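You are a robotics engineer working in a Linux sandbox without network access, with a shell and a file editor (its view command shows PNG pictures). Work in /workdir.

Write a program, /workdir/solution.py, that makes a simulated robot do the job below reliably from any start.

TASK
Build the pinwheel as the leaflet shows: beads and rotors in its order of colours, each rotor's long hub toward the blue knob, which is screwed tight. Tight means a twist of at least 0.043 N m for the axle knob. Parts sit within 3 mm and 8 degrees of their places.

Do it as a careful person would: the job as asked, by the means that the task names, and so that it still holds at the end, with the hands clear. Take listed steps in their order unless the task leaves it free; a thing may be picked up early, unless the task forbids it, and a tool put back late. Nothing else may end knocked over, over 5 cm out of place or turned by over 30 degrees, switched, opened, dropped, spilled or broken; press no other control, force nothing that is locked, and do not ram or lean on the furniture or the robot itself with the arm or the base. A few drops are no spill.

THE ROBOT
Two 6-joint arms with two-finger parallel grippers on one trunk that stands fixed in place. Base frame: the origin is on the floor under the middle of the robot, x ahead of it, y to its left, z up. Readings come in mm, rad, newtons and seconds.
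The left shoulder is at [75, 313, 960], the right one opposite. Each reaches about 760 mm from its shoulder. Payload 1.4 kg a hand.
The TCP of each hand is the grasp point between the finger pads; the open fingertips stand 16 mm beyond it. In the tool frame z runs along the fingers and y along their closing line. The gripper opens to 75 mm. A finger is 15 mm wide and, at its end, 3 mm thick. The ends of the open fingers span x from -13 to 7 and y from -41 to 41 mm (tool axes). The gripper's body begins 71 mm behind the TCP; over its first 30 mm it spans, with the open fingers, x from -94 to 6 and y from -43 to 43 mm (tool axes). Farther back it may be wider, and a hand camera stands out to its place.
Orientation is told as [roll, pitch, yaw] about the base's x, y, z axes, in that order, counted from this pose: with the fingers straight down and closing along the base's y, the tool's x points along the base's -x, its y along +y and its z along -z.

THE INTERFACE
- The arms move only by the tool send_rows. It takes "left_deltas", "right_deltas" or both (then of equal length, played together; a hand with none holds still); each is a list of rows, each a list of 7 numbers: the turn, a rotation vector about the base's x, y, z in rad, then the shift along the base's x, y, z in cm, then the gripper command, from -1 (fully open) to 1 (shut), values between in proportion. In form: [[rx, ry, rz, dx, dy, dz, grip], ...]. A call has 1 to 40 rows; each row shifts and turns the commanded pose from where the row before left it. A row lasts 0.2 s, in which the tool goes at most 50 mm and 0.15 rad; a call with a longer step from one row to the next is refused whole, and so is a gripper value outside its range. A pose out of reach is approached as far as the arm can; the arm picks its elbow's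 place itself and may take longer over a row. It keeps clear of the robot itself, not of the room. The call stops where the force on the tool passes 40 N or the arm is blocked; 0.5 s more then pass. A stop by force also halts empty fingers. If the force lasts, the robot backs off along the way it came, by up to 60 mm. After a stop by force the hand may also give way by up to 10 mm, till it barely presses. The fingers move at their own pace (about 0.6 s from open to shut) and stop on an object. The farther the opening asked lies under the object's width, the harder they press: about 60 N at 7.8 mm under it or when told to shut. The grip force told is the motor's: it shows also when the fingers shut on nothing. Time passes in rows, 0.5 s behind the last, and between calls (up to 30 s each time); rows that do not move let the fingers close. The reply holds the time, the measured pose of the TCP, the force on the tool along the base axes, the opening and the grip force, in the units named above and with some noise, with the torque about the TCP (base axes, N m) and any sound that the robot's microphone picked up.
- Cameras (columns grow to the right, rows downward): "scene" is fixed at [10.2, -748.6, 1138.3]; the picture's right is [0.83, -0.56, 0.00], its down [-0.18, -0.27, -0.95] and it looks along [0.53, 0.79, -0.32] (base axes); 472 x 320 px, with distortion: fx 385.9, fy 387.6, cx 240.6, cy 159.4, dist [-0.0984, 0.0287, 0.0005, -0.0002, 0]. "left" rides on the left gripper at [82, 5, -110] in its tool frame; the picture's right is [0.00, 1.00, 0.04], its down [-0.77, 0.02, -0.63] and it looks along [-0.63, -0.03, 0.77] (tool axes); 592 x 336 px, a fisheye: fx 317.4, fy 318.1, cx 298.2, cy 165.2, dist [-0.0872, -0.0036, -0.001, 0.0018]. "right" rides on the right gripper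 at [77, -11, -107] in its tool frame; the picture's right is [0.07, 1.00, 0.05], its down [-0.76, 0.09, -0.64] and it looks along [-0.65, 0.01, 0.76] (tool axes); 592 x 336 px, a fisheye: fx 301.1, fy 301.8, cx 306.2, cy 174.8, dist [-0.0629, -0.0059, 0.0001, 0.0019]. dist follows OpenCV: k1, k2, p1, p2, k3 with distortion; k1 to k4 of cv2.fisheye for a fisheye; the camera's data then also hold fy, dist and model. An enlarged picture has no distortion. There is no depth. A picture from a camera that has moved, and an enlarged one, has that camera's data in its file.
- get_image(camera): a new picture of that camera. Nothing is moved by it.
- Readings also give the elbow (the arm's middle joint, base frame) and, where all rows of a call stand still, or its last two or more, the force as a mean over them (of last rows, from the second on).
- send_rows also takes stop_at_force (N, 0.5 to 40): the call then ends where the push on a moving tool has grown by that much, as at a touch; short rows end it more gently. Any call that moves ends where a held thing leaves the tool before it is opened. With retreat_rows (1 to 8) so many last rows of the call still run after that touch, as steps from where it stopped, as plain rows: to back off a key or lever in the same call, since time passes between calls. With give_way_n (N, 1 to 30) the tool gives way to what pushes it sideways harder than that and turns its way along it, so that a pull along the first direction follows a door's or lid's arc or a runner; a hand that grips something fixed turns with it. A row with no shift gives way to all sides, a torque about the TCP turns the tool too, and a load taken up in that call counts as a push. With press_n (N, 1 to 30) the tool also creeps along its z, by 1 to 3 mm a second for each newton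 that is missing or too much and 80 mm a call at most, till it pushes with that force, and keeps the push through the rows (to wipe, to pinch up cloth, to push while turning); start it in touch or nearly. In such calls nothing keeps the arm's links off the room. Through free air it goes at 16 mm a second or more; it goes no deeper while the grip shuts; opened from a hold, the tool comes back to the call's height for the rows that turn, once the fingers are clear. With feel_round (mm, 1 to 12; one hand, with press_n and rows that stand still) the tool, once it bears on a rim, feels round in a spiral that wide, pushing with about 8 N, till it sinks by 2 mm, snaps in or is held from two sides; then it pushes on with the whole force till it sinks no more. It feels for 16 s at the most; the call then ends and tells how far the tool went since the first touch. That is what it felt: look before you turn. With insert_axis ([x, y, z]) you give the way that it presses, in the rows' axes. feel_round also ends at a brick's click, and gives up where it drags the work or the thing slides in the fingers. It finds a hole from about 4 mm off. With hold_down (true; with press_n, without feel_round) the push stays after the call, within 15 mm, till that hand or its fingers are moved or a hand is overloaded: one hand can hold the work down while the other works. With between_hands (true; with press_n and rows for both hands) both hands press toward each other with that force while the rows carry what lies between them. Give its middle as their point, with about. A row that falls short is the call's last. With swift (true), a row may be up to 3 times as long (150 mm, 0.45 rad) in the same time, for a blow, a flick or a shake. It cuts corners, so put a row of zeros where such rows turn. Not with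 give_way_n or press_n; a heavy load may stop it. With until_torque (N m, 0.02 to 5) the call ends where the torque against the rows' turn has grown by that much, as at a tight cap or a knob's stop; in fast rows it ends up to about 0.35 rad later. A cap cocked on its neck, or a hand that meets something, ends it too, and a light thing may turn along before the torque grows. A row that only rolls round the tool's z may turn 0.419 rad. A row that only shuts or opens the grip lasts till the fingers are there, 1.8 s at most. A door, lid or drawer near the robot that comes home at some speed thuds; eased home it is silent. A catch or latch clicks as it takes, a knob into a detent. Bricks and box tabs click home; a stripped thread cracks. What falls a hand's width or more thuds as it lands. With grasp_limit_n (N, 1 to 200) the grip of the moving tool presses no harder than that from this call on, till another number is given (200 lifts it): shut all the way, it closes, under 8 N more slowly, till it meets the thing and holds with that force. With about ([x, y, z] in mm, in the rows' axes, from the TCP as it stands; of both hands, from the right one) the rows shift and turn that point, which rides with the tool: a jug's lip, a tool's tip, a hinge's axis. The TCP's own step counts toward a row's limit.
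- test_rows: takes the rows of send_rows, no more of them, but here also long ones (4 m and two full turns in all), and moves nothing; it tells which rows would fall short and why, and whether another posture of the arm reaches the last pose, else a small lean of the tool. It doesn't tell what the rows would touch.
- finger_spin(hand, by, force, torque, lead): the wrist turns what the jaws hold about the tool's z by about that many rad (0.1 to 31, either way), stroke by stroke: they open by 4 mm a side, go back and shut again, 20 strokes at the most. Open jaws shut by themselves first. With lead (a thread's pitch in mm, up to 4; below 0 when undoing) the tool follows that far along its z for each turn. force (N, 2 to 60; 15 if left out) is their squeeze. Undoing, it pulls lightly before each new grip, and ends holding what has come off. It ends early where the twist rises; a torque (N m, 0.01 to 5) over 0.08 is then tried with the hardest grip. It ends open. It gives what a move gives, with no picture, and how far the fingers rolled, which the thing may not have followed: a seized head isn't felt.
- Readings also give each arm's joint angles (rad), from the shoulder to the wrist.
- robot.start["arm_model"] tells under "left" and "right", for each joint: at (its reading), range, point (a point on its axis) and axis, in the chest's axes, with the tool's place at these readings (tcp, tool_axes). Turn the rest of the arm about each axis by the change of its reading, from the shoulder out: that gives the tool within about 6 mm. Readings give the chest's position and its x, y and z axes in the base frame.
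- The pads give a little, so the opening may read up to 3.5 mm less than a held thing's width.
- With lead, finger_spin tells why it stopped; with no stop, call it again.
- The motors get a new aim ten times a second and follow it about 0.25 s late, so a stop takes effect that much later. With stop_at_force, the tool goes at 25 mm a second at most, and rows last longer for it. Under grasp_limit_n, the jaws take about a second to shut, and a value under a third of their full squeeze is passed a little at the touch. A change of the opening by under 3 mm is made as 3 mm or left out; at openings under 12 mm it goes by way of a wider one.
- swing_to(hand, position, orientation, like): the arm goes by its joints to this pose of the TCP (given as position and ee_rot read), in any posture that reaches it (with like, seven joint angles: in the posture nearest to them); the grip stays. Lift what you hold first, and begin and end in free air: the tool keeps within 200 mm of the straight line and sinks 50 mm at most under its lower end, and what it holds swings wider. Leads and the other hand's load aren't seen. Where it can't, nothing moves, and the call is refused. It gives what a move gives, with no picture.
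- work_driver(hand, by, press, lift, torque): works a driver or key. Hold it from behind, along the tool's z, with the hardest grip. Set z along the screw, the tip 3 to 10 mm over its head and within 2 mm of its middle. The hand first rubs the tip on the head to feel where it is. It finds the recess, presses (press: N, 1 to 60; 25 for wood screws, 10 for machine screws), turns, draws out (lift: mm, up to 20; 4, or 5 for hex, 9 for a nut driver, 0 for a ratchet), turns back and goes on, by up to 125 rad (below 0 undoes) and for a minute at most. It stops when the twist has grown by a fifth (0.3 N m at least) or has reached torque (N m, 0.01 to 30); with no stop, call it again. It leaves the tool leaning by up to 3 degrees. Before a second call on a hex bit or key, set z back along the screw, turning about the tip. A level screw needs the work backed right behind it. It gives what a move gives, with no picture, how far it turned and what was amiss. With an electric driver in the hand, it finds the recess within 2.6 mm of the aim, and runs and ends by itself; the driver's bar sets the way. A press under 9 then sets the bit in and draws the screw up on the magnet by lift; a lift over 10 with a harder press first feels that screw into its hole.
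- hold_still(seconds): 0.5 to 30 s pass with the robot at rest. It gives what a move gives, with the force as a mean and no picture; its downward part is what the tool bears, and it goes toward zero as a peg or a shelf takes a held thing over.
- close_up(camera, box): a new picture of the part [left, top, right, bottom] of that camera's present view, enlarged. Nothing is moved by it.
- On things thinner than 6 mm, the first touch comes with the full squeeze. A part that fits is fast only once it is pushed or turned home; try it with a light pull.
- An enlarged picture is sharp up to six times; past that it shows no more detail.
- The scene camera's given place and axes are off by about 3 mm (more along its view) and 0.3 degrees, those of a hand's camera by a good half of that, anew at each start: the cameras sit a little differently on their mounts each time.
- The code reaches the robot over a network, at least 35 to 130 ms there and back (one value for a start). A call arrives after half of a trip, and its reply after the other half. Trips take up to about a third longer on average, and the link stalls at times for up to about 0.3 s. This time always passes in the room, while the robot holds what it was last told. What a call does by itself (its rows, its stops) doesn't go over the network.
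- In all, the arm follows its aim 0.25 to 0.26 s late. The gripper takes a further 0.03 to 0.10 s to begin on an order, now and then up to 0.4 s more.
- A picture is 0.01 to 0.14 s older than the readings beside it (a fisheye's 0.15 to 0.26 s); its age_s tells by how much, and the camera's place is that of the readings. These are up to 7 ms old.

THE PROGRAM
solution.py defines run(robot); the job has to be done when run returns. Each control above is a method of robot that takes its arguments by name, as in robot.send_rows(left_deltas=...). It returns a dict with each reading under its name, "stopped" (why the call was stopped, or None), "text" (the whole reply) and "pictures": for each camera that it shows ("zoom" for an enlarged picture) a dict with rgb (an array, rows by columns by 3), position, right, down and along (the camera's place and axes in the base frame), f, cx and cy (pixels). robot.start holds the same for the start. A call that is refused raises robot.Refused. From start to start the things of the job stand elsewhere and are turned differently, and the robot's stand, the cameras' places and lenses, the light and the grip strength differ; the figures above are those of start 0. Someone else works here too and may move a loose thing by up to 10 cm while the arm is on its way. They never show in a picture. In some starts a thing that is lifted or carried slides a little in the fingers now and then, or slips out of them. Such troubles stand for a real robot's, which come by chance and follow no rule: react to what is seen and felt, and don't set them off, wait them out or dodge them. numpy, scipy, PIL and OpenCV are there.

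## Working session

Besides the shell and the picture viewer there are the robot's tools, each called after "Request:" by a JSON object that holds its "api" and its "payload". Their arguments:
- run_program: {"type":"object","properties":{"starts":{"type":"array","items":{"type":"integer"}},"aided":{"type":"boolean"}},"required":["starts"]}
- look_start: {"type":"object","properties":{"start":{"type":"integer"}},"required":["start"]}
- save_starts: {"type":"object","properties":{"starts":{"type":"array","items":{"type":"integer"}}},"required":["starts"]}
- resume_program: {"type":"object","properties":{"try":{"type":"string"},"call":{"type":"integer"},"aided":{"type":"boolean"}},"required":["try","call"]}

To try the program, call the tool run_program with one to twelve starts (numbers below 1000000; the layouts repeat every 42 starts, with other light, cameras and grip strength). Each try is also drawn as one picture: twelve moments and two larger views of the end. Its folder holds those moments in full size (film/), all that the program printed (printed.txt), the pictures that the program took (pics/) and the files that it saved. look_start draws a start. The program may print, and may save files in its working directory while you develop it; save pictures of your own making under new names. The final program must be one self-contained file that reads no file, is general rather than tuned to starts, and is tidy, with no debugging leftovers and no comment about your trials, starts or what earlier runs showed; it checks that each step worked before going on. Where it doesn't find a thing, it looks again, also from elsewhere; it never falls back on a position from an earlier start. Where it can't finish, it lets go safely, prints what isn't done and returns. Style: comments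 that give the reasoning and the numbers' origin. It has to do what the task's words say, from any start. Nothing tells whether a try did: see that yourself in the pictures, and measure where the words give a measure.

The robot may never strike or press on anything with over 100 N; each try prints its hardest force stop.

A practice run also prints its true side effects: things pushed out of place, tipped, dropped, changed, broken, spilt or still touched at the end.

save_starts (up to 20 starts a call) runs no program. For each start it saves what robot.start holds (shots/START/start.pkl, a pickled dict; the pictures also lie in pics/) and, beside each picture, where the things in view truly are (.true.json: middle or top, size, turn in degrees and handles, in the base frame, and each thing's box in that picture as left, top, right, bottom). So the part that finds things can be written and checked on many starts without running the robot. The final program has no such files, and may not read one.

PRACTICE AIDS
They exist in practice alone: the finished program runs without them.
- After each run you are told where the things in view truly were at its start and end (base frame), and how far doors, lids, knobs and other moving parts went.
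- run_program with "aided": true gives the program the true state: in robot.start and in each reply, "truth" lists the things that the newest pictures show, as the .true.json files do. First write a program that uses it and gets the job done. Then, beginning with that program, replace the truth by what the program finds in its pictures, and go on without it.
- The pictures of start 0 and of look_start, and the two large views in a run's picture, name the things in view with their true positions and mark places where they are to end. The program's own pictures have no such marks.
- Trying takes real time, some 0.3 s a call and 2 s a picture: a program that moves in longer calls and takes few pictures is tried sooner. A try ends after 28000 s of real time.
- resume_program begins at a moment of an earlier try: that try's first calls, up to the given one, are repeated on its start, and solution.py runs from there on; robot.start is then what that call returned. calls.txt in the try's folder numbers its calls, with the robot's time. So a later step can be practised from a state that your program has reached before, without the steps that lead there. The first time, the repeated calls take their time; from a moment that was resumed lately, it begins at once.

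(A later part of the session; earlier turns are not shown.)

```bash
cd /workdir && cat src/d_things.py src/e_arm.py
```

```text
# ---------------------------------------------------------------- the things
# Sizes are measured from close-ups, for a kit of scale 1; the kit's real scale comes out of the
# calibration. Each part's origin is the middle of the face that goes on first, with z
# pointing into the part, so every part is fitted by a move along its own -z.

# How a colour differs from its likely surroundings, in the terms of colour_axes.
CUES = {"green": (0, -1, 0.2), "orange": (0, 1, 0.5), "white": (1, -0.6, -0.6), "yellow": (0, 0, 1),
        "blue": (0, -0.3, -1), "brown": (-1, 1, 0), None: (0, 0, 0)}
# The last two of those axes for each plastic at its palest. Glare makes orange as good as yellow.
TINTS = {"green": (-0.35, 0.4), "orange": (0.2, 0.5), "yellow": (0.2, 0.5), "white": (0, 0.08), "blue": (0, -0.4)}

# How far the tool may lean in a grip at the table: one way the fingers' heels come down to it,
# the other way the camera.
LEANS = np.array([-32, -26, -20, -14, -7, 0, 10, 20, 28, 35, 41, 46, 49]) * DEG


def lathe(pose, profile, eye, cue=ANY, n=20):
    """The edges of a convex turned body. profile lists (radius, height) from the rim of the
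    bore in the bottom round to that in the top; a radius of 0 means no bore."""
    e = pose.inv()(eye)
    r, z = np.transpose(profile)
    out, up = unit(np.c_[np.diff(z), -np.diff(r)]).T
    turn = (np.arange(n)[:, None] + ALONG) * 2 * np.pi / n
    spokes = direction(turn)
    facing = out[:, None] * (spokes[:, 2] @ e - r[:-1, None]) + (up * (e[2] - z[:-1]))[:, None] > 0
    edges = []
    for i in np.flatnonzero(r):
        ring = pose(spokes * r[i] + z[i] * Z)
        if i in (0, len(r) - 1):
            edges.append((ring, facing[-1], DARKER) if i else (ring, facing[0], -DARKER))
        else:
            edges.append((ring, 1 * facing[i] + facing[i - 1], np.outer(1.0 * facing[i] - facing[i - 1], cue)))
    for i in np.flatnonzero(np.diff(z) > 2):
        graze = (r[i] - up[i] * (e[2] - z[i]) / out[i]) / (np.hypot(e[0], e[1]) + 1e-9)
        for side in (1, -1):
            spoke = direction(heading(e) + side * np.arccos(np.clip(graze, -1, 1)))
            edges.append(line(pose(spoke * r[i] + z[i] * Z), pose(spoke * r[i + 1] + z[i + 1] * Z),
                              int(2.2 * np.sqrt(z[i + 1] - z[i])), abs(graze) < 1, side * np.array(cue)))
    return edges


def cuboid(pose, half, height, rounding, eye, cue=ANY, across=5, up=5):
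    """The edges of an upright square prism, half as wide as given."""
    h, low, high = half - rounding, rounding, height - rounding
    edges = []
    for k in range(4):
        side = pose @ Pose(rot(Z, k * np.pi / 2))
        e = side.inv()(eye)
        for a, b, n, next_face in (((h, h, high), (h, -h, high), across, Z), ((h, -h, low), (h, h, low), across, -Z),
                                   ((h, h, low), (h, h, high), up, Y)):
            facing, beyond = (e - a) @ X > 0, (e - a) @ next_face > 0
            way = 1.0 * facing - beyond
            out = rounding * unit(way * np.cross(np.subtract(b, a), e - a) if way else X + next_face)
            edges.append(line(side(a + out), side(b + out), n, 1 * facing + beyond, way * np.array(cue)))
    return edges


def ring(radius, height, n=24, turn=0.0):
    return direction(turn + np.arange(n) * 2 * np.pi / n) * radius + height * Z


def border(half_x, half_y, height, off, nx, ny):
    """Points just inside a rectangle's sides, and their partners just outside."""
    x, y = (np.linspace(off - half, half - off, n) for half, n in ((half_x, nx), (half_y, ny)))
    on = np.vstack([np.outer(x, X) + half_y * Y, np.outer(y, Y) + half_x * X])
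    out = np.repeat([Y, X], [nx, ny], 0) * off
    return [np.vstack([p, -p]) + height * Z for p in (on - out, on + out)]


class Thing:
    scale = 1.0     # of the whole kit
    sides = 36      # as good as round
    squeeze = 30    # N
    stroke = 0.0    # how far the hand must be able to turn it in its place
    colour = None
    turns, spans = (0.0,), (None,)  # the turns about the upright and the sizes in which it is looked for
    raised = 3.0    # how far over the table it is looked for: parts lie on it or in a tray
    swell = 0.0     # by what share blur and shine may change its width in a picture
    roughness = 1.2     # by how many pixels its edges may miss the outline in a close-up
    # How far it may be off its believed pose, in its own axes: where it lies, and in the fingers.
    lying_spread, held_spread = (2.5, 2.5, 0.7, 0.005, 0.005, 0), (3, 3, 3, 0.03, 0.03, 0)
    sights = -0.1, 0.6  # from where its fitting is best watched: sines of the angle over the host's mouth

    def __init__(self, pose, colour=None):
        self.pose = pose
        self.colour = colour or self.colour
        self.cue = np.array(CUES[self.colour], float)

    def __str__(self):
        return f"{self.colour or 'wooden'} {type(self).__name__.lower()}"

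    width = property(lambda self: 2 * self.radius * self.scale)

    def spins(self):
        """The turns about its z after which it fits its place as before."""
        return Pose(rot(Z, np.arange(self.sides) * 2 * np.pi / self.sides))

    def alike(self, pose):
        """The poses that mean the same as this one where it lies."""
        return pose @ self.spins()

    def resting(self):
        """Its pose when it lies ready on the origin."""
        return Pose()

    def lies(self):
        """The poses in which it may be found there, the likeliest first."""
        return [self.resting()]

    def points(self, pose=None):
        return (pose or self.pose)(np.vstack(self.bodies()) * self.scale)

    def focus(self):
        """What a close-up of it has to take in."""
        return self.pose(self.bodies()[0] * self.scale)

    def solids(self, pose=None):
        return [hull((pose or self.pose)(body * self.scale)) for body in self.bodies()]

    def fit(self, views, spread, wobble=0.0, pivot=Pose()):
        """The fit of its outline, from its believed pose; the spread is about the pivot, in its own
        frame. Each view may be off sideways by wobble. The new pose, and how far the outline lies
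        off it in each view, are kept in the fit."""
        def pose(x):
            return self.pose @ pivot.nudged(x) @ pivot.inv()

        def shift(x, view):
            return view.pose.R[:, :2] @ x[7 + 2 * views.index(view):][:2]

        def outline(x, view):
            return self.edges(pose(x).shifted(shift(x, view)) @ Pose(np.diag(1 + x[6] * (X + Y))), view.pose.p)

        fit = Fit(outline, [*spread, self.swell] + [wobble] * 2 * len(views), views, self.roughness)
        fit.pose, fit.shifts = pose(fit.x), [shift(fit.x, view) for view in views]
        return fit

    def is_seen(self, fit, views):
        """Where it lies, the thing itself gives shares of 0.7 to 1, and anything else under 0.5."""
        return min(fit.shares) > 0.6

    def grips(self):
        """Poses of the tool in its frame, and what speaks against each. The fingers come from its
        top, leaning about their closing line, and end grip_height over its bottom."""
        x = 5 * np.sin(LEANS)
        height = self.grip_height + (6 - abs(x)) * abs(np.sin(LEANS))
        grips = Pose(rot(Y, np.pi - LEANS), np.outer(height, Z)) @ Pose(p=-np.outer(x, X) - 16 * Z)
        return grips, LEANS ** 2


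class Turned(Thing):
    swell = 0.012

    def __init_subclass__(cls):
        cls.radius, cls.height = np.max(cls.profile, 0)

    def edges(self, pose, eye):
        """A white side in the shade may be darker than what is behind it."""
        return lathe(pose, np.array(self.profile) * self.scale, eye, ANY if self.colour == "white" else self.cue)

    def is_seen(self, fit, views):
        """Parts of one shape differ in their colour only."""
        top = fit.pose(ring(0.75 * self.radius, self.height) * self.scale)
        tint = np.median([colour_axes(view.sample(view.project(top))) for view in views], (0, 1))[1:]
        return super().is_seen(fit, views) and min(TINTS.values(), key=lambda t: norm(t - tint)) == TINTS[self.colour]

    def bodies(self):
        return [drum(self.radius, 0, self.height)]

    def marks(self):
        return [(ring(0.7 * self.radius, 0.75 * self.height), ring(self.radius + 5, 0.75 * self.height), self.cue)]


class Bead(Turned):
    profile = (8.78, 0), (12.55, 0), (16.4, 6.15), (16.4, 22.8), (12.55, 28.95), (8.78, 28.95)
    grip_height = 7.0


class Spacer(Turned):
    colour = "yellow"
    profile = (3.28, 0), (6.9, 0), (7.7, 0.8), (7.7, 8.05), (6.9, 8.85), (3.28, 8.85)
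    grip_height, sights = 1.2, (-0.6, -0.05)

    def marks(self):
        """Yellower, but not redder as orange is."""
        return [(inner, outer, (0, -0.7, 1)) for inner, outer, _ in super().marks()]


class Knob(Turned):
    colour, stroke, roughness = "blue", 90 * DEG, 3     # it is ribbed
    profile = (2.5, 0), (11.6, 0), (12.9, 1.5), (12.55, 12.4), (11.55, 13.4), (0, 13.4)
    grip_height, sights = 2.5, (-0.6, -0.05)


class Rotor(Turned):
    profile = (3.28, 0), (8.9, 0), (9.65, 0.75), (9.65, 24.4), (8.9, 25.15), (3.28, 25.15)
    grip_height = 13.5      # just over the blades' roots
    sights = -0.75, -0.33   # from the side, the blades hide the hub's end
    span, spans = 67.0, (38.0, 52.5, 67.0)      # radius over the blades; the largest until it is measured
    turns = np.arange(0, 60, 5) * DEG
    lying_spread = 2.5, 2.5, 1, 0.04, 0.04, 0   # a blade may lie on a rim

    def edges(self, pose, eye):
        """The near end of the hub. Blades of the same colour lie behind it and hide the rest."""
        k = self.scale
        if dot(eye - pose.p, pose.z) > 0:
            pose = pose @ Pose(rot(X, np.pi), self.height * k * Z)
        return lathe(pose, np.array(self.profile) * k, eye)[:3]

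    def bodies(self):
        return [drum(self.radius, 0, self.height), drum(self.span, 0, 13)]

    def marks(self):
        """Each of the six blades against the gap at its side and the ground beyond its tip."""
        inner = [ring(r * self.span * self.scale, 7, 6) for r in (0.5, 0.8, 0.88)]
        outer = [ring(r * self.span * self.scale, 7, 6, turn * DEG) for r, turn in ((0.8, 30), (1.15, 0), (1.08, 0))]
        return [(np.vstack(inner), np.vstack(outer), self.cue)]


class Stick(Thing):
    sides, squeeze = 4, 60
    radius, height, swell = 5.75, 183.25, 0.02
    lying_spread, held_spread = (2, 2, 2.5, 0.015, 0.02, 0.01), (3, 3, 3, 0.03, 0.03, 0.02)
    standing_spread, sights = (1, 1, 0.7, 0.012, 0.012, 0.015), (0.25, 0.8)
    turns = np.arange(0, 180, 2.5) * DEG

    def marks(self):
        return [(*border(self.height * self.scale / 2, self.radius, 16, 3.5, 14, 4), (1, -1, 0))]

    def alike(self, pose):
        """With its x side up, and either end as its bottom."""
        pose = (pose @ self.spins())[(pose @ self.spins()).x[:, 2].argmax()]
        return pose @ Pose(rot(X, [0, np.pi]), [0 * Z, self.height * self.scale * Z])

    def resting(self):
        return Pose(rot(Y, -np.pi / 2), np.array([self.height / 2, 0, self.radius]) * self.scale)

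    def mouth(self, pose=None):
        return (pose or self.pose) @ Pose(p=self.height * self.scale * Z)

    def edges(self, pose, eye):
        return cuboid(pose, self.radius * self.scale, self.height * self.scale, 0.7, eye, across=3, up=30)

    def bodies(self):
        return [corners((-self.radius, -self.radius, 0), (self.radius, self.radius, self.height))]

    def grips(self):
        """Across its x side, with the camera toward either end; the fingers stop short of its far side."""
        lean, end, height = (a.ravel() for a in np.meshgrid(LEANS, (0, np.pi), (55, 85, 115, 150)))
        across = Pose(rot(Y, np.pi / 2) @ rot(Z, end), np.outer(height, Z) + np.outer(6 * abs(np.sin(lean)) - 5.3, X))
        return across @ Pose(rot(Y, np.pi - lean)) @ Pose(p=-16 * Z), lean ** 2 + abs(height - 85) / 100


class Block(Thing):
    """The axle block; its axle runs along x."""
    sides, squeeze, colour = 1, 60, "brown"
    radius, height = 12.57, 28.95
    axle_height, axle_end, grip_height = 18.6, 115.5, 7.0
    lying_spread, held_spread = (2.5, 2.5, 0.7, 0.005, 0.015, 0.02), (3, 3, 3, 0.03, 0.03, 0.02)
    standing_spread = 2.5, 2, 0.7, 0.01, 0.015, 0.015
    shaft = (0, -102.9), (2.85, -102.9), (2.85, -10.5), (2.35, -9), (0, -9)
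    thread = (0, -9), (2.35, -9), (2.35, -1.2), (1.3, 0), (0, 0)
    turns = np.arange(0, 360, 3) * DEG

    def marks(self):
        """Even where its top glares, the cube is more purple than the tray's wood, and the steel is bluer."""
        axle = np.repeat(np.outer(np.linspace(20, 110, 10), X), 2, 0) + 20 * Z
        return [(ring(7, 24), ring(22, 24), (-0.3, 1, -1)), (axle, axle + np.outer([7, -7] * 10, Y), (0, -0.5, -1))]

    def resting(self):
        """Off its fork it tips over the cube's edge until the axle's end is down."""
        edge = Pose(p=self.radius * self.scale * X)
        return edge @ Pose(rot(Y, 8.7 * DEG)) @ edge.inv()

    def lies(self):
        return [Pose(), self.resting()]

    def focus(self):
        return self.points()

    def mouth(self, pose=None):
        return (pose or self.pose) @ Pose(rot(Y, np.pi / 2), np.array([self.axle_end, 0, self.axle_height]) * self.scale)

    def edges(self, pose, eye):
        k, tip = self.scale, self.mouth(pose)
        return (cuboid(pose, self.radius * k, self.height * k, 0.3, eye, self.cue)
                + lathe(tip, np.array(self.shaft) * k, eye, n=6)[-2:] + lathe(tip, np.array(self.thread) * k, eye, n=10)[2:])

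    def bodies(self):
        return [corners((-self.radius, -self.radius, 0), (self.radius, self.radius, self.height)),
                corners((0, -2.9, self.axle_height - 2.9), (self.axle_end, 2.9, self.axle_height + 2.9))]

    def grips(self):
        """By the two sides that run along the axle."""
        grips, costs = super().grips()
        twice = np.tile(np.arange(len(costs)), 2)
        return Pose(rot(Z, np.repeat([0, np.pi], len(costs)))) @ grips[twice], costs[twice]


class Foot(Thing):
    """Its origin is the mouth of its hole."""
    sides, colour = 4, "brown"
    radius, height, wood, hole = 53.0, 30.85, 24.7, 6.55
    standing_spread = 2, 2, 0.3, 0.002, 0.002, 0.02
    turns = np.arange(0, 90, 10) * DEG

    def resting(self):
        return Pose(p=self.height * self.scale * Z)

    def marks(self):
        """Redder and darker, but not yellower, than what is round it."""
        return [(*border(self.radius, self.radius, 20, 20, 6, 6), (-0.2, 1, -0.5))]

    def mouth(self, pose=None):
        return pose or self.pose

    def edges(self, pose, eye):
        w, h, a = np.array([self.radius, self.wood, self.hole]) * self.scale
        edges = []
        for k in range(4):
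            side = pose @ Pose(rot(Z, k * np.pi / 2))
            e = side.inv()(eye)
            edges += [line(side([w, -w, 0]), side([w, w, 0]), 12, True, ANY if e[0] > w else (-0.3, 1, 0)),
                      line(side([w, w, -h]), side([w, w, 0]), 3, e[0] > w or e[1] > w),
< truncated lines 326-384 >
... def bodies(self):
        return [np.vstack([corners((0, -211, 0), (194, 211, 5)), corners((148, -211, 265), (155, 211, 266))])]


# ---------------------------------------------------------------- an arm
# Link lengths and joint ranges are those of robot.start["arm_model"]. The joints here are the
# turn of the base, three pitches, and the wrist's swing and roll, counted alike for both arms.

LOW = np.array([-2.5, -1.535, 0.3, -1.535, -1.535, -2.059])
HIGH = np.array([2.5, 2.059, 3.054, 1.535, 1.535, 2.059])
SHOULDER, UPPER_ARM, FOREARM, KNUCKLE = (20, 0, 40.9), (0, 0, 264), (245, 0, 60), (74, 0, 0)
TOOL = Pose(rot(Y, np.pi / 2), (166.2, 0, -44.1))   # in the frame of the roll joint

# Measured with the cameras, per joint: how far a link bends under its load (rad per N m), the
# play of the gears, and how far friction keeps the motor behind its aim (rad).
SAG = np.array([0, 0.55, 1.1, 4.5, 14, 0]) / 1000
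PLAY = np.array([2.6, 1, 0, 0.7, 1.3, 1]) / 1000
LAG = np.array([0.7, 3.5, 3.5, 14, 11, 11]) / 1000
STIFFNESS = np.array([400, 350, 500, 10.5, 10.5, 10.5])     # N m per rad between aim and motor, from the force readings

# The finger on the +y side, from its pad outwards, as measured with the other hand's camera.
FINGER = np.array([(6.5, 0, 16), (-6, 0, 16), (6.5, 3, 16), (-6, 3, 16), (6.5, 22, -49), (6.5, 0, -66), (6.5, 22, -66),
                   (-75, 0, -52), (-75, 22, -52), (-92, 0, -66), (-92, 22, -66)])

FELL_SHORT = "it fell short"


def links(q):
    """Frames of the upper arm, forearm, knuckle and tool, from the arm's base."""
    q = np.asarray(q, float)
    upper = Pose(rot(Z, q[..., 0])) @ Pose(rot(Y, q[..., 1]), SHOULDER)
    fore = upper @ Pose(rot(Y, q[..., 2] - np.pi / 2), UPPER_ARM)
    knuckle = fore @ Pose(rot(Y, q[..., 3]), FOREARM)
    return upper, fore, knuckle, knuckle @ Pose(rot(Z, q[..., 4]) @ rot(X, q[..., 5]), KNUCKLE) @ TOOL


def joints_for(tool):
    """The inverse of links, with the elbow up; out of reach, the elbow comes out straight."""
    wrist = tool @ TOOL.inv()
    yaw = heading(wrist.p)
    wrist = Pose(rot(Z, -yaw)) @ wrist
    pitch = np.arctan2(-wrist.x[..., 2], wrist.x[..., 0])
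    r = wrist.p[..., 0] - SHOULDER[0] - KNUCKLE[0] * np.cos(pitch)
    z = wrist.p[..., 2] - SHOULDER[2] + KNUCKLE[0] * np.sin(pitch)
    a, b = norm(UPPER_ARM), norm(FOREARM)
    bend = np.arccos(np.clip((r * r + z * z - a * a - b * b) / (2 * a * b), -1, 1))
    shoulder = np.arctan2(r, z) - np.arctan2(b * np.sin(bend), a + b * np.cos(bend))
    elbow = bend + np.arctan2(FOREARM[2], FOREARM[0])
    return np.stack([yaw, shoulder, elbow, wrap(pitch - shoulder - elbow + np.pi / 2),
                     np.arcsin(np.clip(wrist.x[..., 1], -1, 1)), np.arctan2(-wrist.z[..., 1], wrist.y[..., 1])], -1)


def sag(q):
    """How far the arm's own weight bends each joint; masses (kg) are estimates for such an arm."""
    upper, fore, knuckle, tool = links(q)
    wrist = knuckle(KNUCKLE)
    masses = (1.47, (upper.p + fore.p) / 2), (0.98, (fore.p + knuckle.p) / 2), (0.87, knuckle((64, 0, 0))), \
        (0.6, tool((-44, 0, -85)))
    axes = (upper.p, upper.y), (fore.p, upper.y), (knuckle.p, upper.y), (wrist, knuckle.z)
    load = np.zeros(np.shape(q))
    for j, (point, axis) in enumerate(axes):
        load[..., j + 1] = sum(dot(np.cross(at - point, -9.81e-3 * mass * Z), axis) for mass, at in masses[j:])
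    return SAG * load


def rod(a, b, radius, n):
    return np.c_[np.linspace(a, b, n), np.linspace(*np.broadcast_to(radius, 2), n)]


class Arm:
    """One arm. Poses and joints are true ones, as far as the calibration knows them, unless
    they are called read or aimed: those are in the robot's own, uncorrected terms."""

    def __init__(self, robot, side):
        start, model = robot.start, robot.start["arm_model"][side]
        chest = Pose(np.transpose(start["chest axes"]), start["chest position"])
        self.robot, self.side = robot, side
        self.stand = Pose(p=chest(model["point"][0]))
        self.outward = np.sign(self.stand.p[1])
        self.rest = np.array([0, 0, 1.5, 1.3, 0, 0])    # hand high over the table's edge
        self.lens = View(start["pictures"][side])
        tool = chest @ Pose(rot(rotvec(np.transpose(model["tool_axes"]))), model["tcp"])
        self.told_mount = tool.inv() @ self.lens.told
        self.read = self.aim = joints_for(self.stand.inv() @ tool)
        self.slack = np.zeros(6)    # on which side of its play each gear lies, -1 to 1
        self.bias = np.zeros(6)     # what the motors lack on top of LAG
        self.load = np.zeros(6)     # the joints' torques in a push, N m
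        self.opening = self.width = start[side + "_gripper_width"]
        self.held = self.grasp = None   # the thing in the fingers, and its pose in the tool's frame
        self.set_errors(np.zeros(17))

    def set_errors(self, errors):
        self.base = self.stand.nudged(errors[:6])
        self.mount = self.told_mount.nudged(errors[6:12])
        self.offset = np.r_[0, errors[12:]]

    def true(self, read, slack):
        return read + self.offset + sag(read) - PLAY * slack

    def tool(self, q):
        return self.base @ links(q)[3]

    def joints(self, tool):
        return joints_for(self.base.inv() @ tool)

    def levers(self, q, point):
        """How a point of the tool's frame moves with each joint, mm per rad."""
        moved = self.tool(q + 1e-4 * np.eye(7, 6, -1))(point)
        return (moved[1:] - moved[0]) / 1e-4

    def leeway(self, q):
        """How far the joint nearest to an end of its range is from it."""
        return np.minimum(q - self.offset - LOW, HIGH - q + self.offset).min(-1)

    q = property(lambda self: self.true(self.read, self.slack) - SAG * self.load)
    pose = property(lambda self: self.tool(self.q))

    # ------------------------------------------------------------ its body

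    def balls(self, q, width, load=None):
        """Balls (x, y, z, radius) that cover the arm; load is points that ride with the tool."""
        upper, fore, knuckle, tool = (self.base @ link for link in links(q))
        finger = np.vstack([rod((4.5, 1.7, 14), (-5, 1.7, 14), 2, 4), rod((3.5, 2.7, 7), (-10, 2.7, 7), 3, 4),
                            rod((2, 4.5, -3), (-17, 4.5, -3), 5, 3), rod((0, 7, -18), (-29, 7, -18), 8, 3),
                            rod((-2, 11, -36), (-44, 11, -36), 12, 3), rod((-4, 14, -60), (-82, 14, -60), 15, 5)])
        finger[:, 1] += width / 2
        plate = np.c_[corners((-76, -36, -80), (-12, 36, -80))[::2], np.full(4, 22)]
        plate = np.vstack([plate, rod((-80, 0, -80), (-8, 0, -80), 17, 2)])
        hand = np.vstack([finger, finger * [1, -1, 1, 1], plate, rod((-44, 0, -102), (-44, 0, -170), (42, 36), 3),
                          rod((0, 0, -118), self.mount.p - 8 * self.mount.z, (12, 20), 5)]
                         + ([] if load is None else [np.c_[load, np.zeros(len(load))]]))
        parts = ((tool, hand), (knuckle, np.array([(0, 0, 0, 48), (40, 0, 45, 38), (74, 0, 60, 42)])),
                 (fore, np.vstack([(0, 0, 0, 55), rod((50, 0, 58), (200, 0, 60), 40, 4)])),
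                 (upper, rod((0, 0, 150), (0, 0, 210), 45, 2)))
        return np.concatenate([frame(b[:, :3]) for frame, b in parts], -2), np.concatenate([b[:, 3] for _, b in parts])

    def screens(self, tool):
        """The fingers and the hand, as solids that block a view."""
        finger = FINGER + Y * self.width / 2
        bodies = finger, finger * [1, -1, 1], corners((-94, -45, -85), (6, 45, -66)), drum(30, -190, -85) - 44 * X
        return [hull(tool(body)) for body in bodies]

    # ------------------------------------------------------------ moving

    def take(self, reply):
        tool = Pose(Rotation.from_euler("xyz", reply[self.side + "_ee_rot"]).as_matrix() @ rot(Y, np.pi),
                    reply[self.side + "_position"])
        read = joints_for(self.stand.inv() @ tool)
        self.slack = np.clip(self.slack + (read - self.read) / 0.004, -1, 1)
        self.read, self.width = read, reply[self.side + "_gripper_width"]
        self.moment, self.posture = np.array(reply[self.side + "_moment"]), list(reply[self.side + "_joint angles"])
        if self.held:
            self.held.pose = self.pose @ self.grasp

    def free_joints(self):
        """Rows don't move an arm that has been pushed past the end of a joint's range; a swing does."""
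        self.aim = np.clip(self.aim, LOW + 0.01, HIGH - 0.01)
        tool = self.stand @ links(self.aim)[3]
        angles = Rotation.from_matrix(tool.R @ rot(Y, np.pi)).as_euler("xyz")
        self.take(self.robot.swing_to(hand=self.side, position=tool.p.tolist(), orientation=angles.tolist(), like=self.posture))

    def send(self, aims, **options):
        """One row for each set of aimed joints. Tells why the robot stopped, if it did."""
        if np.maximum(LOW - self.aim, self.aim - HIGH).max() > 0.01:
            self.free_joints()
        poses = links(np.vstack([self.aim, np.clip(aims, LOW, HIGH)]))[3]
        poses.p = poses.p.round(1)  # the robot rounds each shift so, and the errors would add up
        steps = poses[:-1].step_to(poses[1:])
        rows = np.c_[steps[:, 3:], steps[:, :3] / 10, np.full(len(steps), np.clip(1 - self.opening / 37.5, -1, 1))]
        for i in range(0, len(rows), 40):
            reply = self.robot.send_rows(**{self.side + "_deltas": rows[i:i + 40].tolist()}, **options)
            self.take(reply)
            stopped = reply["stopped"] or (FELL_SHORT if "out of reach" in reply["text"] else None)
            # After either the robot aims at where it is.
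            self.aim = self.read if stopped else np.clip(aims[:i + 40][-1], LOW, HIGH)
            if self.held and self.width < self.held.width - 7:
                thing, self.held = self.held, None
                raise Lost(f"the {thing} slipped out of the fingers")
            if stopped:
                return stopped

    def follow(self, path, pace=1.0, free=True, **options):
        """Along a path of joints, eased in and out, at that share of the top speed. Each motor is
        aimed ahead by its friction; free moves tell how well that worked."""
        path = np.vstack([self.q, path])
        path = np.vstack([np.linspace(a, b, 12, endpoint=False) for a, b in zip(path, path[1:])] + [path[-1]])
        tool = links(path)[3]
        steps = tool[:-1].step_to(tool[1:])
        rows = np.max([norm(steps[:, :3]) / 36, norm(steps[:, 3:]) / 0.1, np.abs(np.diff(path, axis=0)).max(1) / 0.1], 0)
        time = np.r_[0, np.cumsum(rows + 1e-9)] / pace
        speed = np.r_[0.3, 0.7, np.ones(int(time[-1]) - 1), 0.7, 0.3] if time[-1] > 2 else np.ones(int(time[-1]) + 1)
        at = np.r_[0, np.cumsum(speed)] / speed.sum() * time[-1]
        path = np.transpose([np.interp(at, time, joint) for joint in path.T])
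        wanted = path - self.offset - sag(path - self.offset)
        aims, way, slack = [], np.zeros(6), self.slack
        for before, after in zip(wanted, wanted[1:]):
            way = np.clip(way + (after - before) / 0.002, -1, 1)
            slack = np.clip(slack + (after - before) / (0.004 - PLAY), -1, 1)
            aims.append(after + PLAY * slack + LAG * way + self.bias)
        self.load = np.zeros(6)
        stopped = self.send(self.eased(aims), **options)
        if free and not stopped:
            self.bias += 0.3 * np.clip(wanted[-1] + PLAY * slack - self.read, -0.02, 0.02)
        return stopped

    def eased(self, aims):
        """After a hard push the aim lies far from the arm; this leads back to it in short rows."""
        n = int(np.abs(aims[0] - self.aim).sum() / 0.08)
        return np.vstack([np.linspace(self.aim, aims[0], n + 2)[1:-1], aims])

    def slide(self, tool, pace=0.3, free=True, **options):
        """In a straight line to this pose."""
        pose = self.pose
        return self.follow(self.joints(pose.stepped(np.outer(np.arange(1, 7) / 6, pose.step_to(tool)))), pace, free, **options)

    def nudge(self, point, to, pace=0.2, free=True, **options):
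        """Takes a point of the tool's frame to a place by the three big joints alone: the wrist's
        joints stick and slip, so they are best left standing in fine work."""
        q = self.q
        for _ in range(3):
            q[:3] += np.linalg.solve(self.levers(q, point)[:3].T, to - self.tool(q)(point))
        return self.follow(q, pace, free, **options)

    def creep(self, point, shifts):
        """Like nudge, but by a row for each shift from the present aim, so that the friction stays
        taken up as it is."""
        steps = np.linalg.solve(self.levers(self.q, point)[:3].T, shifts.T).T
        return self.send(self.aim + np.c_[steps, 0 * steps])

    def settle(self, tool, point=(0, 0, 0), within=1.0, turn=1.2 * DEG):
        for _ in range(6):
            if norm(self.pose.step_to(tool)[3:]) > turn:
                self.slide(tool)
                turn *= 1.3
            elif norm(self.pose(point) - tool(point)) > within:
                self.nudge(point, tool(point))
            else:
                break

    def lean(self, tool, point, force):
        """Aims each motor beyond this pose by what it takes to put that force on the point. Just
        aiming deeper would fold the soft wrist instead."""
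        q = self.joints(tool)
        self.load = self.levers(q, point) @ force / 1000
        bend = self.load / STIFFNESS
        aim = q - (self.q - self.read) + bend + LAG * np.tanh(bend / LAG) + self.bias
        return self.send(np.linspace(self.aim, aim, int(np.abs(aim - self.aim).sum() / 0.04) + 3)[1:])

    def grip(self, opening, **options):
        self.opening = opening
        self.send([self.aim], **options)

    # ------------------------------------------------------------ its camera

    def picture(self, around=None, margin=6):
        """The whole view, or a close-up that takes in the given points."""
        time.sleep(0.4)     # pictures are up to 0.26 s old, and must show the arm at rest
        if around is None:
            view = View(self.robot.get_image(camera=self.side)["pictures"][self.side])
        else:
            u = self.lens.project(around, self.pose @ self.mount)
            # Close-ups are square, and six times is as sharp as they get.
            half = np.clip(np.ptp(u, axis=0).max() / 2 + margin, self.lens.size[0] / 12, self.lens.size[1] / 2)
            middle = np.clip((u.min(0) + u.max(0)) / 2, half, self.lens.size - half)
            box = np.rint(np.r_[middle - half, middle + half]).astype(int).tolist()
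            view = View(self.robot.close_up(camera=self.side, box=box)["pictures"]["zoom"])
        view.arm, view.slack = self, self.slack
        view.read = joints_for(self.stand.inv() @ view.told @ self.told_mount.inv())
        self.place(view)
        return view

    def place(self, view):
        tool = self.tool(self.true(view.read, view.slack))
        view.pose, view.screens = tool @ self.mount, self.screens(tool)
```

```bash
cd /workdir && sed -n 322,385p src/d_things.py; cat src/f_room.py src/h_handle.py
```

```text
            side = pose @ Pose(rot(Z, k * np.pi / 2))
            e = side.inv()(eye)
            edges += [line(side([w, -w, 0]), side([w, w, 0]), 12, True, ANY if e[0] > w else (-0.3, 1, 0)),
                      line(side([w, w, -h]), side([w, w, 0]), 3, e[0] > w or e[1] > w),
                      line(side([w, -w, -h]), side([w, w, -h]), 4, e[0] > w + 30, (0, 1, 0)),
                      line(side([a, -a, 0]), side([a, a, 0]), 2, e[0] > 0, DARKER)]
        return edges

    def bodies(self):
        return [corners((-self.radius, -self.radius, -self.height), (self.radius, self.radius, 0))]


class Tray(Thing):
    """Its origin is on the table. It isn't part of the kit, and has its own size."""
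    scale, raised, swell = 1.0, 0.0, 0.03
    height, floor, wall = 15.0, 5.0, 6.5
    span, spans = 140.0, range(116, 170, 8)     # half its width
    lying_spread, turns = (4, 4, 1, 0, 0, 0.025), np.arange(-45, 45, 3) * DEG

    def marks(self):
        return [(*border(self.span, self.span, self.height, 10, 10, 10), (0, 0.5, 1))]

    def edges(self, pose, eye):
        """Fits settle 1.5 mm inside the rim's outer face."""
        return cuboid(pose, self.span - 1.5, self.height, 0.5, eye, (0, 0.5, 1), across=20, up=1)

    def holds(self, points):
        return np.abs(self.pose.inv()(points)[..., :2]).max(-1) < self.span

    def bodies(self):
        rim = corners((self.span - self.wall, -self.span, 0), (self.span, self.span, self.height))
        return [rim @ rot(Z, k * np.pi / 2) for k in range(4)]


class StickTray(Tray):
    def bodies(self):
        """It also has a fork for the axle and two rests for the stick."""
        rests = (-0.15, -0.2, 10, 20), (0.48, -0.7, 15, 12), (-0.46, -0.7, 15, 12)
        return super().bodies() + [corners((-4, -half, 0), (4, half, top)) + self.span * (x * X + y * Y) for x, y, half, top in rests]


class Leaflet(Thing):
    """Its origin is on the table, under the middle of its lower edge. It leans back along x."""
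    scale, raised, colour = 1.0, 0.0, "white"
    lying_spread, turns = (5, 5, 1.5, 0.003, 0.005, 0.04), np.arange(-40, 41, 2) * DEG
    sheet = Pose(rot(Z, -np.pi / 2) @ rot(X, 60 * DEG), 5 * Z)  # x to the reader's right, y up the page
    beads = (50, 211), (50, 227), (50, 243)     # in step 3, from the bottom up
    rotors = (-11, 174), (90, 174), (191, 174)  # the parts lists of steps 6, 7 and 8

    def on_sheet(self, places, pose=Pose()):
        return (pose @ self.sheet)(np.c_[places, np.zeros(len(places))])

    def marks(self):
        """Drawings of the foot and the knob, against the blank paper beside them."""
        spots = {21: ((40, 20), (64, 85)), 38: ((-60, -80), (-60, -90)), 70: ((138, 117), (164, 186)), 85: ((-11, -45), (-11, 12)),
                 107: ((-58, -80), (-38, -15), (43, 20), (63, 85))}
        return [(*(self.on_sheet([(x, y) for x in xs]) for xs in zip(*pairs)), DARKER) for y, pairs in spots.items()]

    def edges(self, pose, eye):
        ends = self.on_sheet([(-210.4, 0), (210.4, 0), (210.4, 300.4), (-210.4, 300.4)], pose)
        return [line(a, b, 30) for a, b in zip(ends, np.roll(ends, -1, 0))]

    def bodies(self):
        return [np.vstack([corners((0, -211, 0), (194, 211, 5)), corners((148, -211, 265), (155, 211, 266))])]


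# ---------------------------------------------------------------- keeping clear

class Room:
    """The two arms and all that is known to stand round them."""

    def __init__(self, robot):
        self.left, self.right = self.arms = Arm(robot, "left"), Arm(robot, "right")
        self.unknown = []   # space in which things may be that we don't know of
        self.table = 0.0    # its height
        self.things = []
        self.built = []     # those of the things that make up the pinwheel so far

    def other(self, arm):
        return self.left if arm is self.right else self.right

    def holder(self):
        return next((arm for arm in self.arms if arm.held), None)

    def frame(self):
        """The robot's own beam, mast and shoulders, as the cameras show them."""
        middle = (self.left.stand.p + self.right.stand.p) / 2
        return ([hull(middle + corners((-160, -450, -900), (102, 450, -62))), hull(middle + corners((-190, -60, -70), (-72, 60, 800)))]
                + [hull(arm.base(drum(55, -65, 80))) for arm in self.arms])

    def all(self, kind):
        return [thing for thing in self.things if isinstance(thing, kind)]

    def floor(self, points):
        """The height of the table or tray under the points."""
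        return self.table + Tray.floor * np.any([tray.holds(points) for tray in self.all(Tray)], 0)

    def layer(self, height):
        """The table and all that is up to so high over it, as a solid."""
        return hull(corners((150, -2000, -50), (2000, 2000, self.table + height)))

    def elbow_room(self, arm):
        """How far from the robot's middle its side is surely free of walls. The table reaches at
        least 580 mm to either side of the foot, and a little beyond whatever lies on it."""
        return max((arm.outward * t.pose.p[1] + (580 if isinstance(t, Foot) else 90) for t in self.things), default=600)

    def solids(self, without=()):
        walls = [hull(corners((-900, self.elbow_room(arm), 0), (2000, 2000, 2000)) * [1, arm.outward, 1]) for arm in self.arms]
        # The table is put a little low, so that fingertips right over it still count as clear.
        return self.frame() + walls + [self.layer(-7)] + [s for t in self.things if t not in without for s in t.solids()]

    def gauge(self, arm, without=(), width=None):
        """A function that tells how clear the arm is at given joints. With a width, it is for
        close work with the fingers that far apart; without, it is for travel as things are now,
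        and also minds the load, the other arm and the space kept free for the unknown."""
        travel, other = width is None, self.other(arm)
        solids = Solids(self.solids((arm.held, *without)) + (self.unknown if travel else []))
        theirs, their_radii = other.balls(other.q, other.width)
        load = outline_points(arm.held, arm.grasp) if travel and arm.held else None

        def clearance(q):
            balls, radii = arm.balls(q, arm.width if travel else width, load)
            gap = solids.distance(balls)
            if travel:
                apart = in_chunks(lambda some: (cdist(some, theirs) - their_radii).min(1), 2000, balls.reshape(-1, 3))
                gap = np.minimum(gap, apart.reshape(gap.shape))
            return (gap - radii).min(-1)
        return clearance

    def route(self, arm, goal, margin):
        """Joints to pass on the way to the goal: straight, or by postures drawn at random. Near
        ends that lie in tight places the margin is let down to what those have."""
        clearance, start = self.gauge(arm), arm.q
        ends = np.array([start, goal])
        at_ends, end_places = clearance(ends), arm.tool(ends).p

        def clear(a, b):
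            a, b = np.broadcast_arrays(a, b)
            left = np.arange(len(a))
            for shares in ([0.5], [0.1, 0.25, 0.75, 0.9], np.linspace(0.01, 0.99, int(norm(b - a).max() / 0.04) + 2)):
                if len(left):
                    q = (a[left, None] + np.reshape(shares, (-1, 1)) * (b - a)[left, None]).reshape(-1, 6)
                    need = (np.minimum(0.7 * at_ends, at_ends - 2) + 0.1 * norm(arm.tool(q).p[:, None] - end_places)).min(1)
                    left = left[(clearance(q) > np.minimum(need, 0.8 * margin)).reshape(len(left), -1).all(1)]
                    left = left if len(shares) == 1 else left[:30]
            return left

        def length(path):
            return norm(np.diff(path, axis=0)).sum()

        if len(clear([start], [goal])):
            return [goal]
        out, back = trees = [[start]], [[goal]]     # clear paths from either end
        for wide in (0.25, 0.4, 0.7, 0.3, 0.7, 0.5, 0.7):
            vias = start + np.clip(RANDOM.uniform(-0.3, 1.3, (400, 1)), 0, 1) * (goal - start)
            vias += wide * RANDOM.normal([0, -0.6, -0.4, 0, 0, 0], [0.6, 0.7, 0.7, 1, 0.7, 0.7], vias.shape)
            vias = vias[(clearance(vias) > margin) & (arm.leeway(vias) > 0.05)]
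            vias = vias[np.argsort(norm(vias - start) + norm(vias - goal))]
            for tree in trees if len(vias) else ():
                tips = np.array([path[-1] for path in tree])
                nearest = (cdist(vias, tips) + [length(path) / 2 for path in tree]).argmin(1)
                tree += [tree[nearest[i]] + [vias[i]] for i in clear(tips[nearest], vias)]
            pairs = sorted(itertools.product(out, back), key=lambda two: norm(two[0][-1] - two[1][-1]))[:900]
            pairs.sort(key=lambda two: length(two[0] + two[1][::-1]))
            for i in clear([a[-1] for a, _ in pairs], [b[-1] for _, b in pairs]):
                return pairs[i][0][1:] + pairs[i][1][::-1]
        raise NoWay(f"no clear way for the {arm.side} arm")

    def go(self, arm, goal, margin=20):
        """A joint that has been pushed to the end of its range makes the first rows fall short."""
        for _ in range(3):
            stopped = np.abs(goal - arm.q).max() > 0.03 and arm.follow(self.route(arm, goal, margin), 0.8 if arm.held else 1.0)
            if stopped != FELL_SHORT:
                break
        if stopped:
            raise Trouble(f"the {arm.side} arm was stopped: {stopped}")

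    def rest(self):
        """The arm that is nearer to its rest goes first, and so makes way for the other."""
        for arm in sorted(self.arms, key=lambda arm: abs(arm.q[0] - arm.rest[0])):
            self.go(arm, arm.rest)

    def make_way(self, arm):
        """This arm may have narrowed the gap that the other one came through."""
        other = self.other(arm)
        if self.go_to_first(other, [other.rest]) is None:
            self.go(other, other.rest, 10)

    def go_to_first(self, arm, goals, margin=20):
        """To the first of a few goals that there is a way to; tells which, or None."""
        for i, goal in enumerate(goals[:4]):
            try:
                self.go(arm, goal, margin)
                return i
            except NoWay:
                continue

    def viewpoints(self, arm, points, ways, distances, without=()):
        """Joints at which the arm's camera sees all the points from those ways and distances,
        with the indices of the ways that they belong to."""
        n, middle = len(ways), (points.min(0) + points.max(0)) / 2
        # The fingers fill the lower half of the picture, so the points go into the upper one.
        spot = unit(np.c_[RANDOM.uniform(-0.45, 0.45, n), RANDOM.uniform(-0.4, 0.05, n), np.ones(n)])
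        camera = Pose(rot(ways, RANDOM.uniform(-np.pi, np.pi, n)) @ turn_onto(spot, -ways), middle + ways * distances[:, None])
        q = arm.joints(camera @ arm.mount.inv())
        i = np.flatnonzero((arm.leeway(q) > 0.06) & (q[:, 2] > 55 * DEG))
        seen = camera[i].inv()(points)
        good = arm.lens.inside(arm.lens.project(seen, Pose()), 12).all(1)
        good &= ~Solids(arm.screens(arm.mount.inv())).hide(np.zeros(3), seen).any(1)
        i = i[good]
        other = self.other(arm)
        i = i[~Solids(self.solids(without) + other.screens(other.pose)).hide(camera.p[i, None], points).any(1)]
        return q[i], i

    def look_from(self, arm, points, way, cone, distance, without=(), margin=20):
        """Takes the camera to where it sees the points from about this way and distance, if it can.
        It strays by up to three times the cone's angle, and goes farther off, where it has to."""
        n = 8000
        stray, farther = 3 * RANDOM.uniform(size=n) ** 1.5, RANDOM.uniform(size=n) ** 2
        ways = turned(rot(unit(np.cross(way, RANDOM.normal(size=(n, 3)))), cone * stray), unit(way))
        q, i = self.viewpoints(arm, points, ways, distance * (1 + 1.5 * farther), without)
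        q = q[np.argsort(0.6 * norm(q - arm.q) + stray[i] ** 2 + 3 * farther[i])[:600]]
        return len(q) > 0 and self.go_to_first(arm, q[self.gauge(arm)(q) > margin], margin) is not None

    def picture(self, arm, around=None, without=(), margin=6):
        view, other = arm.picture(around, margin), self.other(arm)
        view.screens += other.screens(other.pose) + [s for t in self.things if t not in without for s in t.solids()]
        return view


def outline_points(thing, pose):
    """A thing's corners, and points between them on its long sides."""
    points = thing.points(Pose())
    middle = points.mean(0)
    shares = np.linspace(1, 0, int(norm(points - middle).max() / 15) + 1, endpoint=False)
    return pose(np.vstack([middle + share * (points - middle) for share in shares]))


# ---------------------------------------------------------------- picking and putting

HOVER = 45      # height from which a thing is looked at last and taken; over all that lies round it
MARGIN = 5.5    # between each open finger and the thing
DETOUR = 2.5    # as much strain as it is worth to put a thing down and take it anew


def strain(room, arm, thing, grips, places):
    """For each grip and each column of places, how hard it is for the arm to hold the thing at all
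    of that column: near the end of a joint's range, stretched out or close to something.
    Infinite where it can't."""
    clearance = room.gauge(arm, [thing], thing.width + 2 * MARGIN)
    q = arm.joints(places[:, None] @ grips[:, None])
    leeway = arm.leeway(q).min(0)
    cost = np.where(leeway > 0.06, 0.08 / np.abs(leeway) + 3 * np.clip(1.1 - q[..., 2].min(0), 0, 1), np.inf)
    for at in q:
        fine = np.isfinite(cost)
        if fine.any():
            gap = clearance(at[fine])
            # The balls stand up to 4 mm proud of the real hand, so a slight overlap is a last resort.
            cost[fine] += np.where(gap > -4, 4 / np.maximum(gap, 1) + 3 * np.maximum(1 - gap, 0), np.inf)
    return cost


def along(poses, way, distances):
    """A row of the poses for each distance."""
    return poses[None].shifted(np.reshape(distances, (-1, 1, 1)) * way)


class Choice:
    """Per arm and grip, the easiest column of the places: its strain and its first pose."""

    def __init__(self, room, thing, places):
        self.grips, dislike = thing.grips()
        cost = np.array([strain(room, arm, thing, self.grips, places) for arm in room.arms])
        self.cost, self.poses = cost.min(2) + dislike / 2, places[0, cost.argmin(2)]

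    @classmethod
    def lying(cls, room, thing, pose):
        return cls(room, thing, along(thing.alike(pose), Z, [0, HOVER]))

    def to(self, other):
        return (self.cost + other.cost).min()


def free_spots(room, thing, count=24):
    """Poses, well apart, in which the thing could lie with room round it."""
    n = 4000
    places = np.c_[RANDOM.uniform(215, 560, n), RANDOM.uniform(-450, 450, n), np.zeros(n)]
    places[:, 2] = room.floor(places)
    poses = Pose(rot(Z, RANDOM.uniform(-np.pi, np.pi, n)), places) @ thing.resting()
    # The table's edge isn't known, but there is table all over between the things on it.
    table = Solids([hull(np.vstack([t.points() for t in room.all((Tray, Foot))]))])
    others = Solids([s for t in room.things if t is not thing for s in t.solids()])
    gap = np.full(n, np.inf)
    for points in outline_points(thing, poses).swapaxes(0, 1):
        points[:, 2] = room.table + 12  # a level at which rims and rests are met
        gap = np.minimum(gap, np.where(table.distance(points) > 0, -100, others.distance(points)))
    poses = poses[gap >= min(25, np.sort(gap)[-count])]
    chosen = [0]
    while len(chosen) < count:
        chosen.append(norm(poses.p[:, None] - poses.p[chosen]).min(1).argmax())
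    return [poses[i] for i in set(chosen)]


def look_at(room, arm, thing):
    """Corrects the thing's pose by a close-up from where the camera is."""
    views = [room.picture(arm, thing.focus(), [thing], 18)]
    fit = thing.fit(views, thing.lying_spread)
    if not thing.is_seen(fit, views):
        raise Lost(f"the {thing} isn't where it was")
    thing.pose = fit.pose


def seize(room, arm, thing, grip, way):
    """Closes the fingers on the thing, coming from that way."""
    tool = thing.pose @ grip
    if norm(arm.pose.p - tool.p - way) > 15:
        room.go(arm, arm.joints(tool.shifted(way)))
    arm.grip(thing.width + 2 * MARGIN)
    arm.slide(tool.shifted(25 * unit(way)))
    arm.settle(tool.shifted(25 * unit(way)), 16 * Z, 1.5)
    arm.slide(tool, 0.2, False)
    for _ in range(2):
        if norm(arm.pose(16 * Z) - tool(16 * Z)) > 1.2:
            arm.nudge(16 * Z, tool(16 * Z), free=False)
    arm.grip(0, grasp_limit_n=thing.squeeze)
    if not -4.5 < arm.width - thing.width < 1.5:    # the pads give by up to 3.5 mm
        arm.grip(max(arm.width, thing.width) + 2 * MARGIN)
        arm.slide(tool.shifted(way), free=False)
        raise Lost(f"the fingers missed the {thing}")
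    arm.held, arm.grasp = thing, arm.pose.inv() @ thing.pose
    arm.grasp = arm.grasp.shifted(-Y * (arm.grasp @ grip).p[1])     # the jaws have centred it


def pick(room, thing, here, there):
    """Takes the thing in the way that suits both choices best. Gives the arm, and the pose there."""
    best = np.unravel_index((here.cost + there.cost).argmin(), here.cost.shape)
    arm, grip, thing.pose = room.arms[best[0]], here.grips[best[1]], here.poses[best]
    room.make_way(arm)
    arm.opening = 60
    hover = (thing.pose @ grip).shifted(HOVER * Z)
    hidden = Solids(room.solids([thing])).hide((hover @ arm.mount).p, thing.focus()).mean() > 0.3
    if not (hidden and room.look_from(arm, thing.focus(), Z, 0.25, 170, [thing])):
        room.go(arm, arm.joints(hover))
    look_at(room, arm, thing)
    seize(room, arm, thing, grip, HOVER * Z)
    arm.slide((thing.pose @ grip).shifted(HOVER * Z), free=False)
    return arm, there.poses[best]


def let_go(arm, thing, way):
    arm.held = None
    arm.grip(thing.width + 2 * MARGIN)
    arm.slide(arm.pose.shifted(way), 0.4, False)


def put(room, arm, pose):
    thing, tool = arm.held, pose @ arm.grasp.inv()
    room.go(arm, arm.joints(tool.shifted(HOVER * Z)))
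    arm.slide(tool, 0.2, False)
    let_go(arm, thing, HOVER * Z)
    thing.pose = pose


def fetch(room, thing, there):
    """Gives the arm that holds the thing in a grip with which it can take it there. Where no grip
    suits both ends well, the thing is first moved to a spot from which one does."""
    here = Choice.lying(room, thing, thing.pose)
    if here.to(there) > here.cost.min() + there.cost.min() + DETOUR:
        spots = [Choice.lying(room, thing, pose) for pose in free_spots(room, thing)]
        spot = min(spots, key=lambda s: here.to(s) + s.to(there))
        if spot.to(there) + here.to(spot) - here.cost.min() < here.to(there):
            put(room, *pick(room, thing, here, spot))
            here = spot
    if not np.isfinite(here.to(there)):
        raise NoWay(f"no grip suits the {thing}")
    return pick(room, thing, here, there)[0]
```

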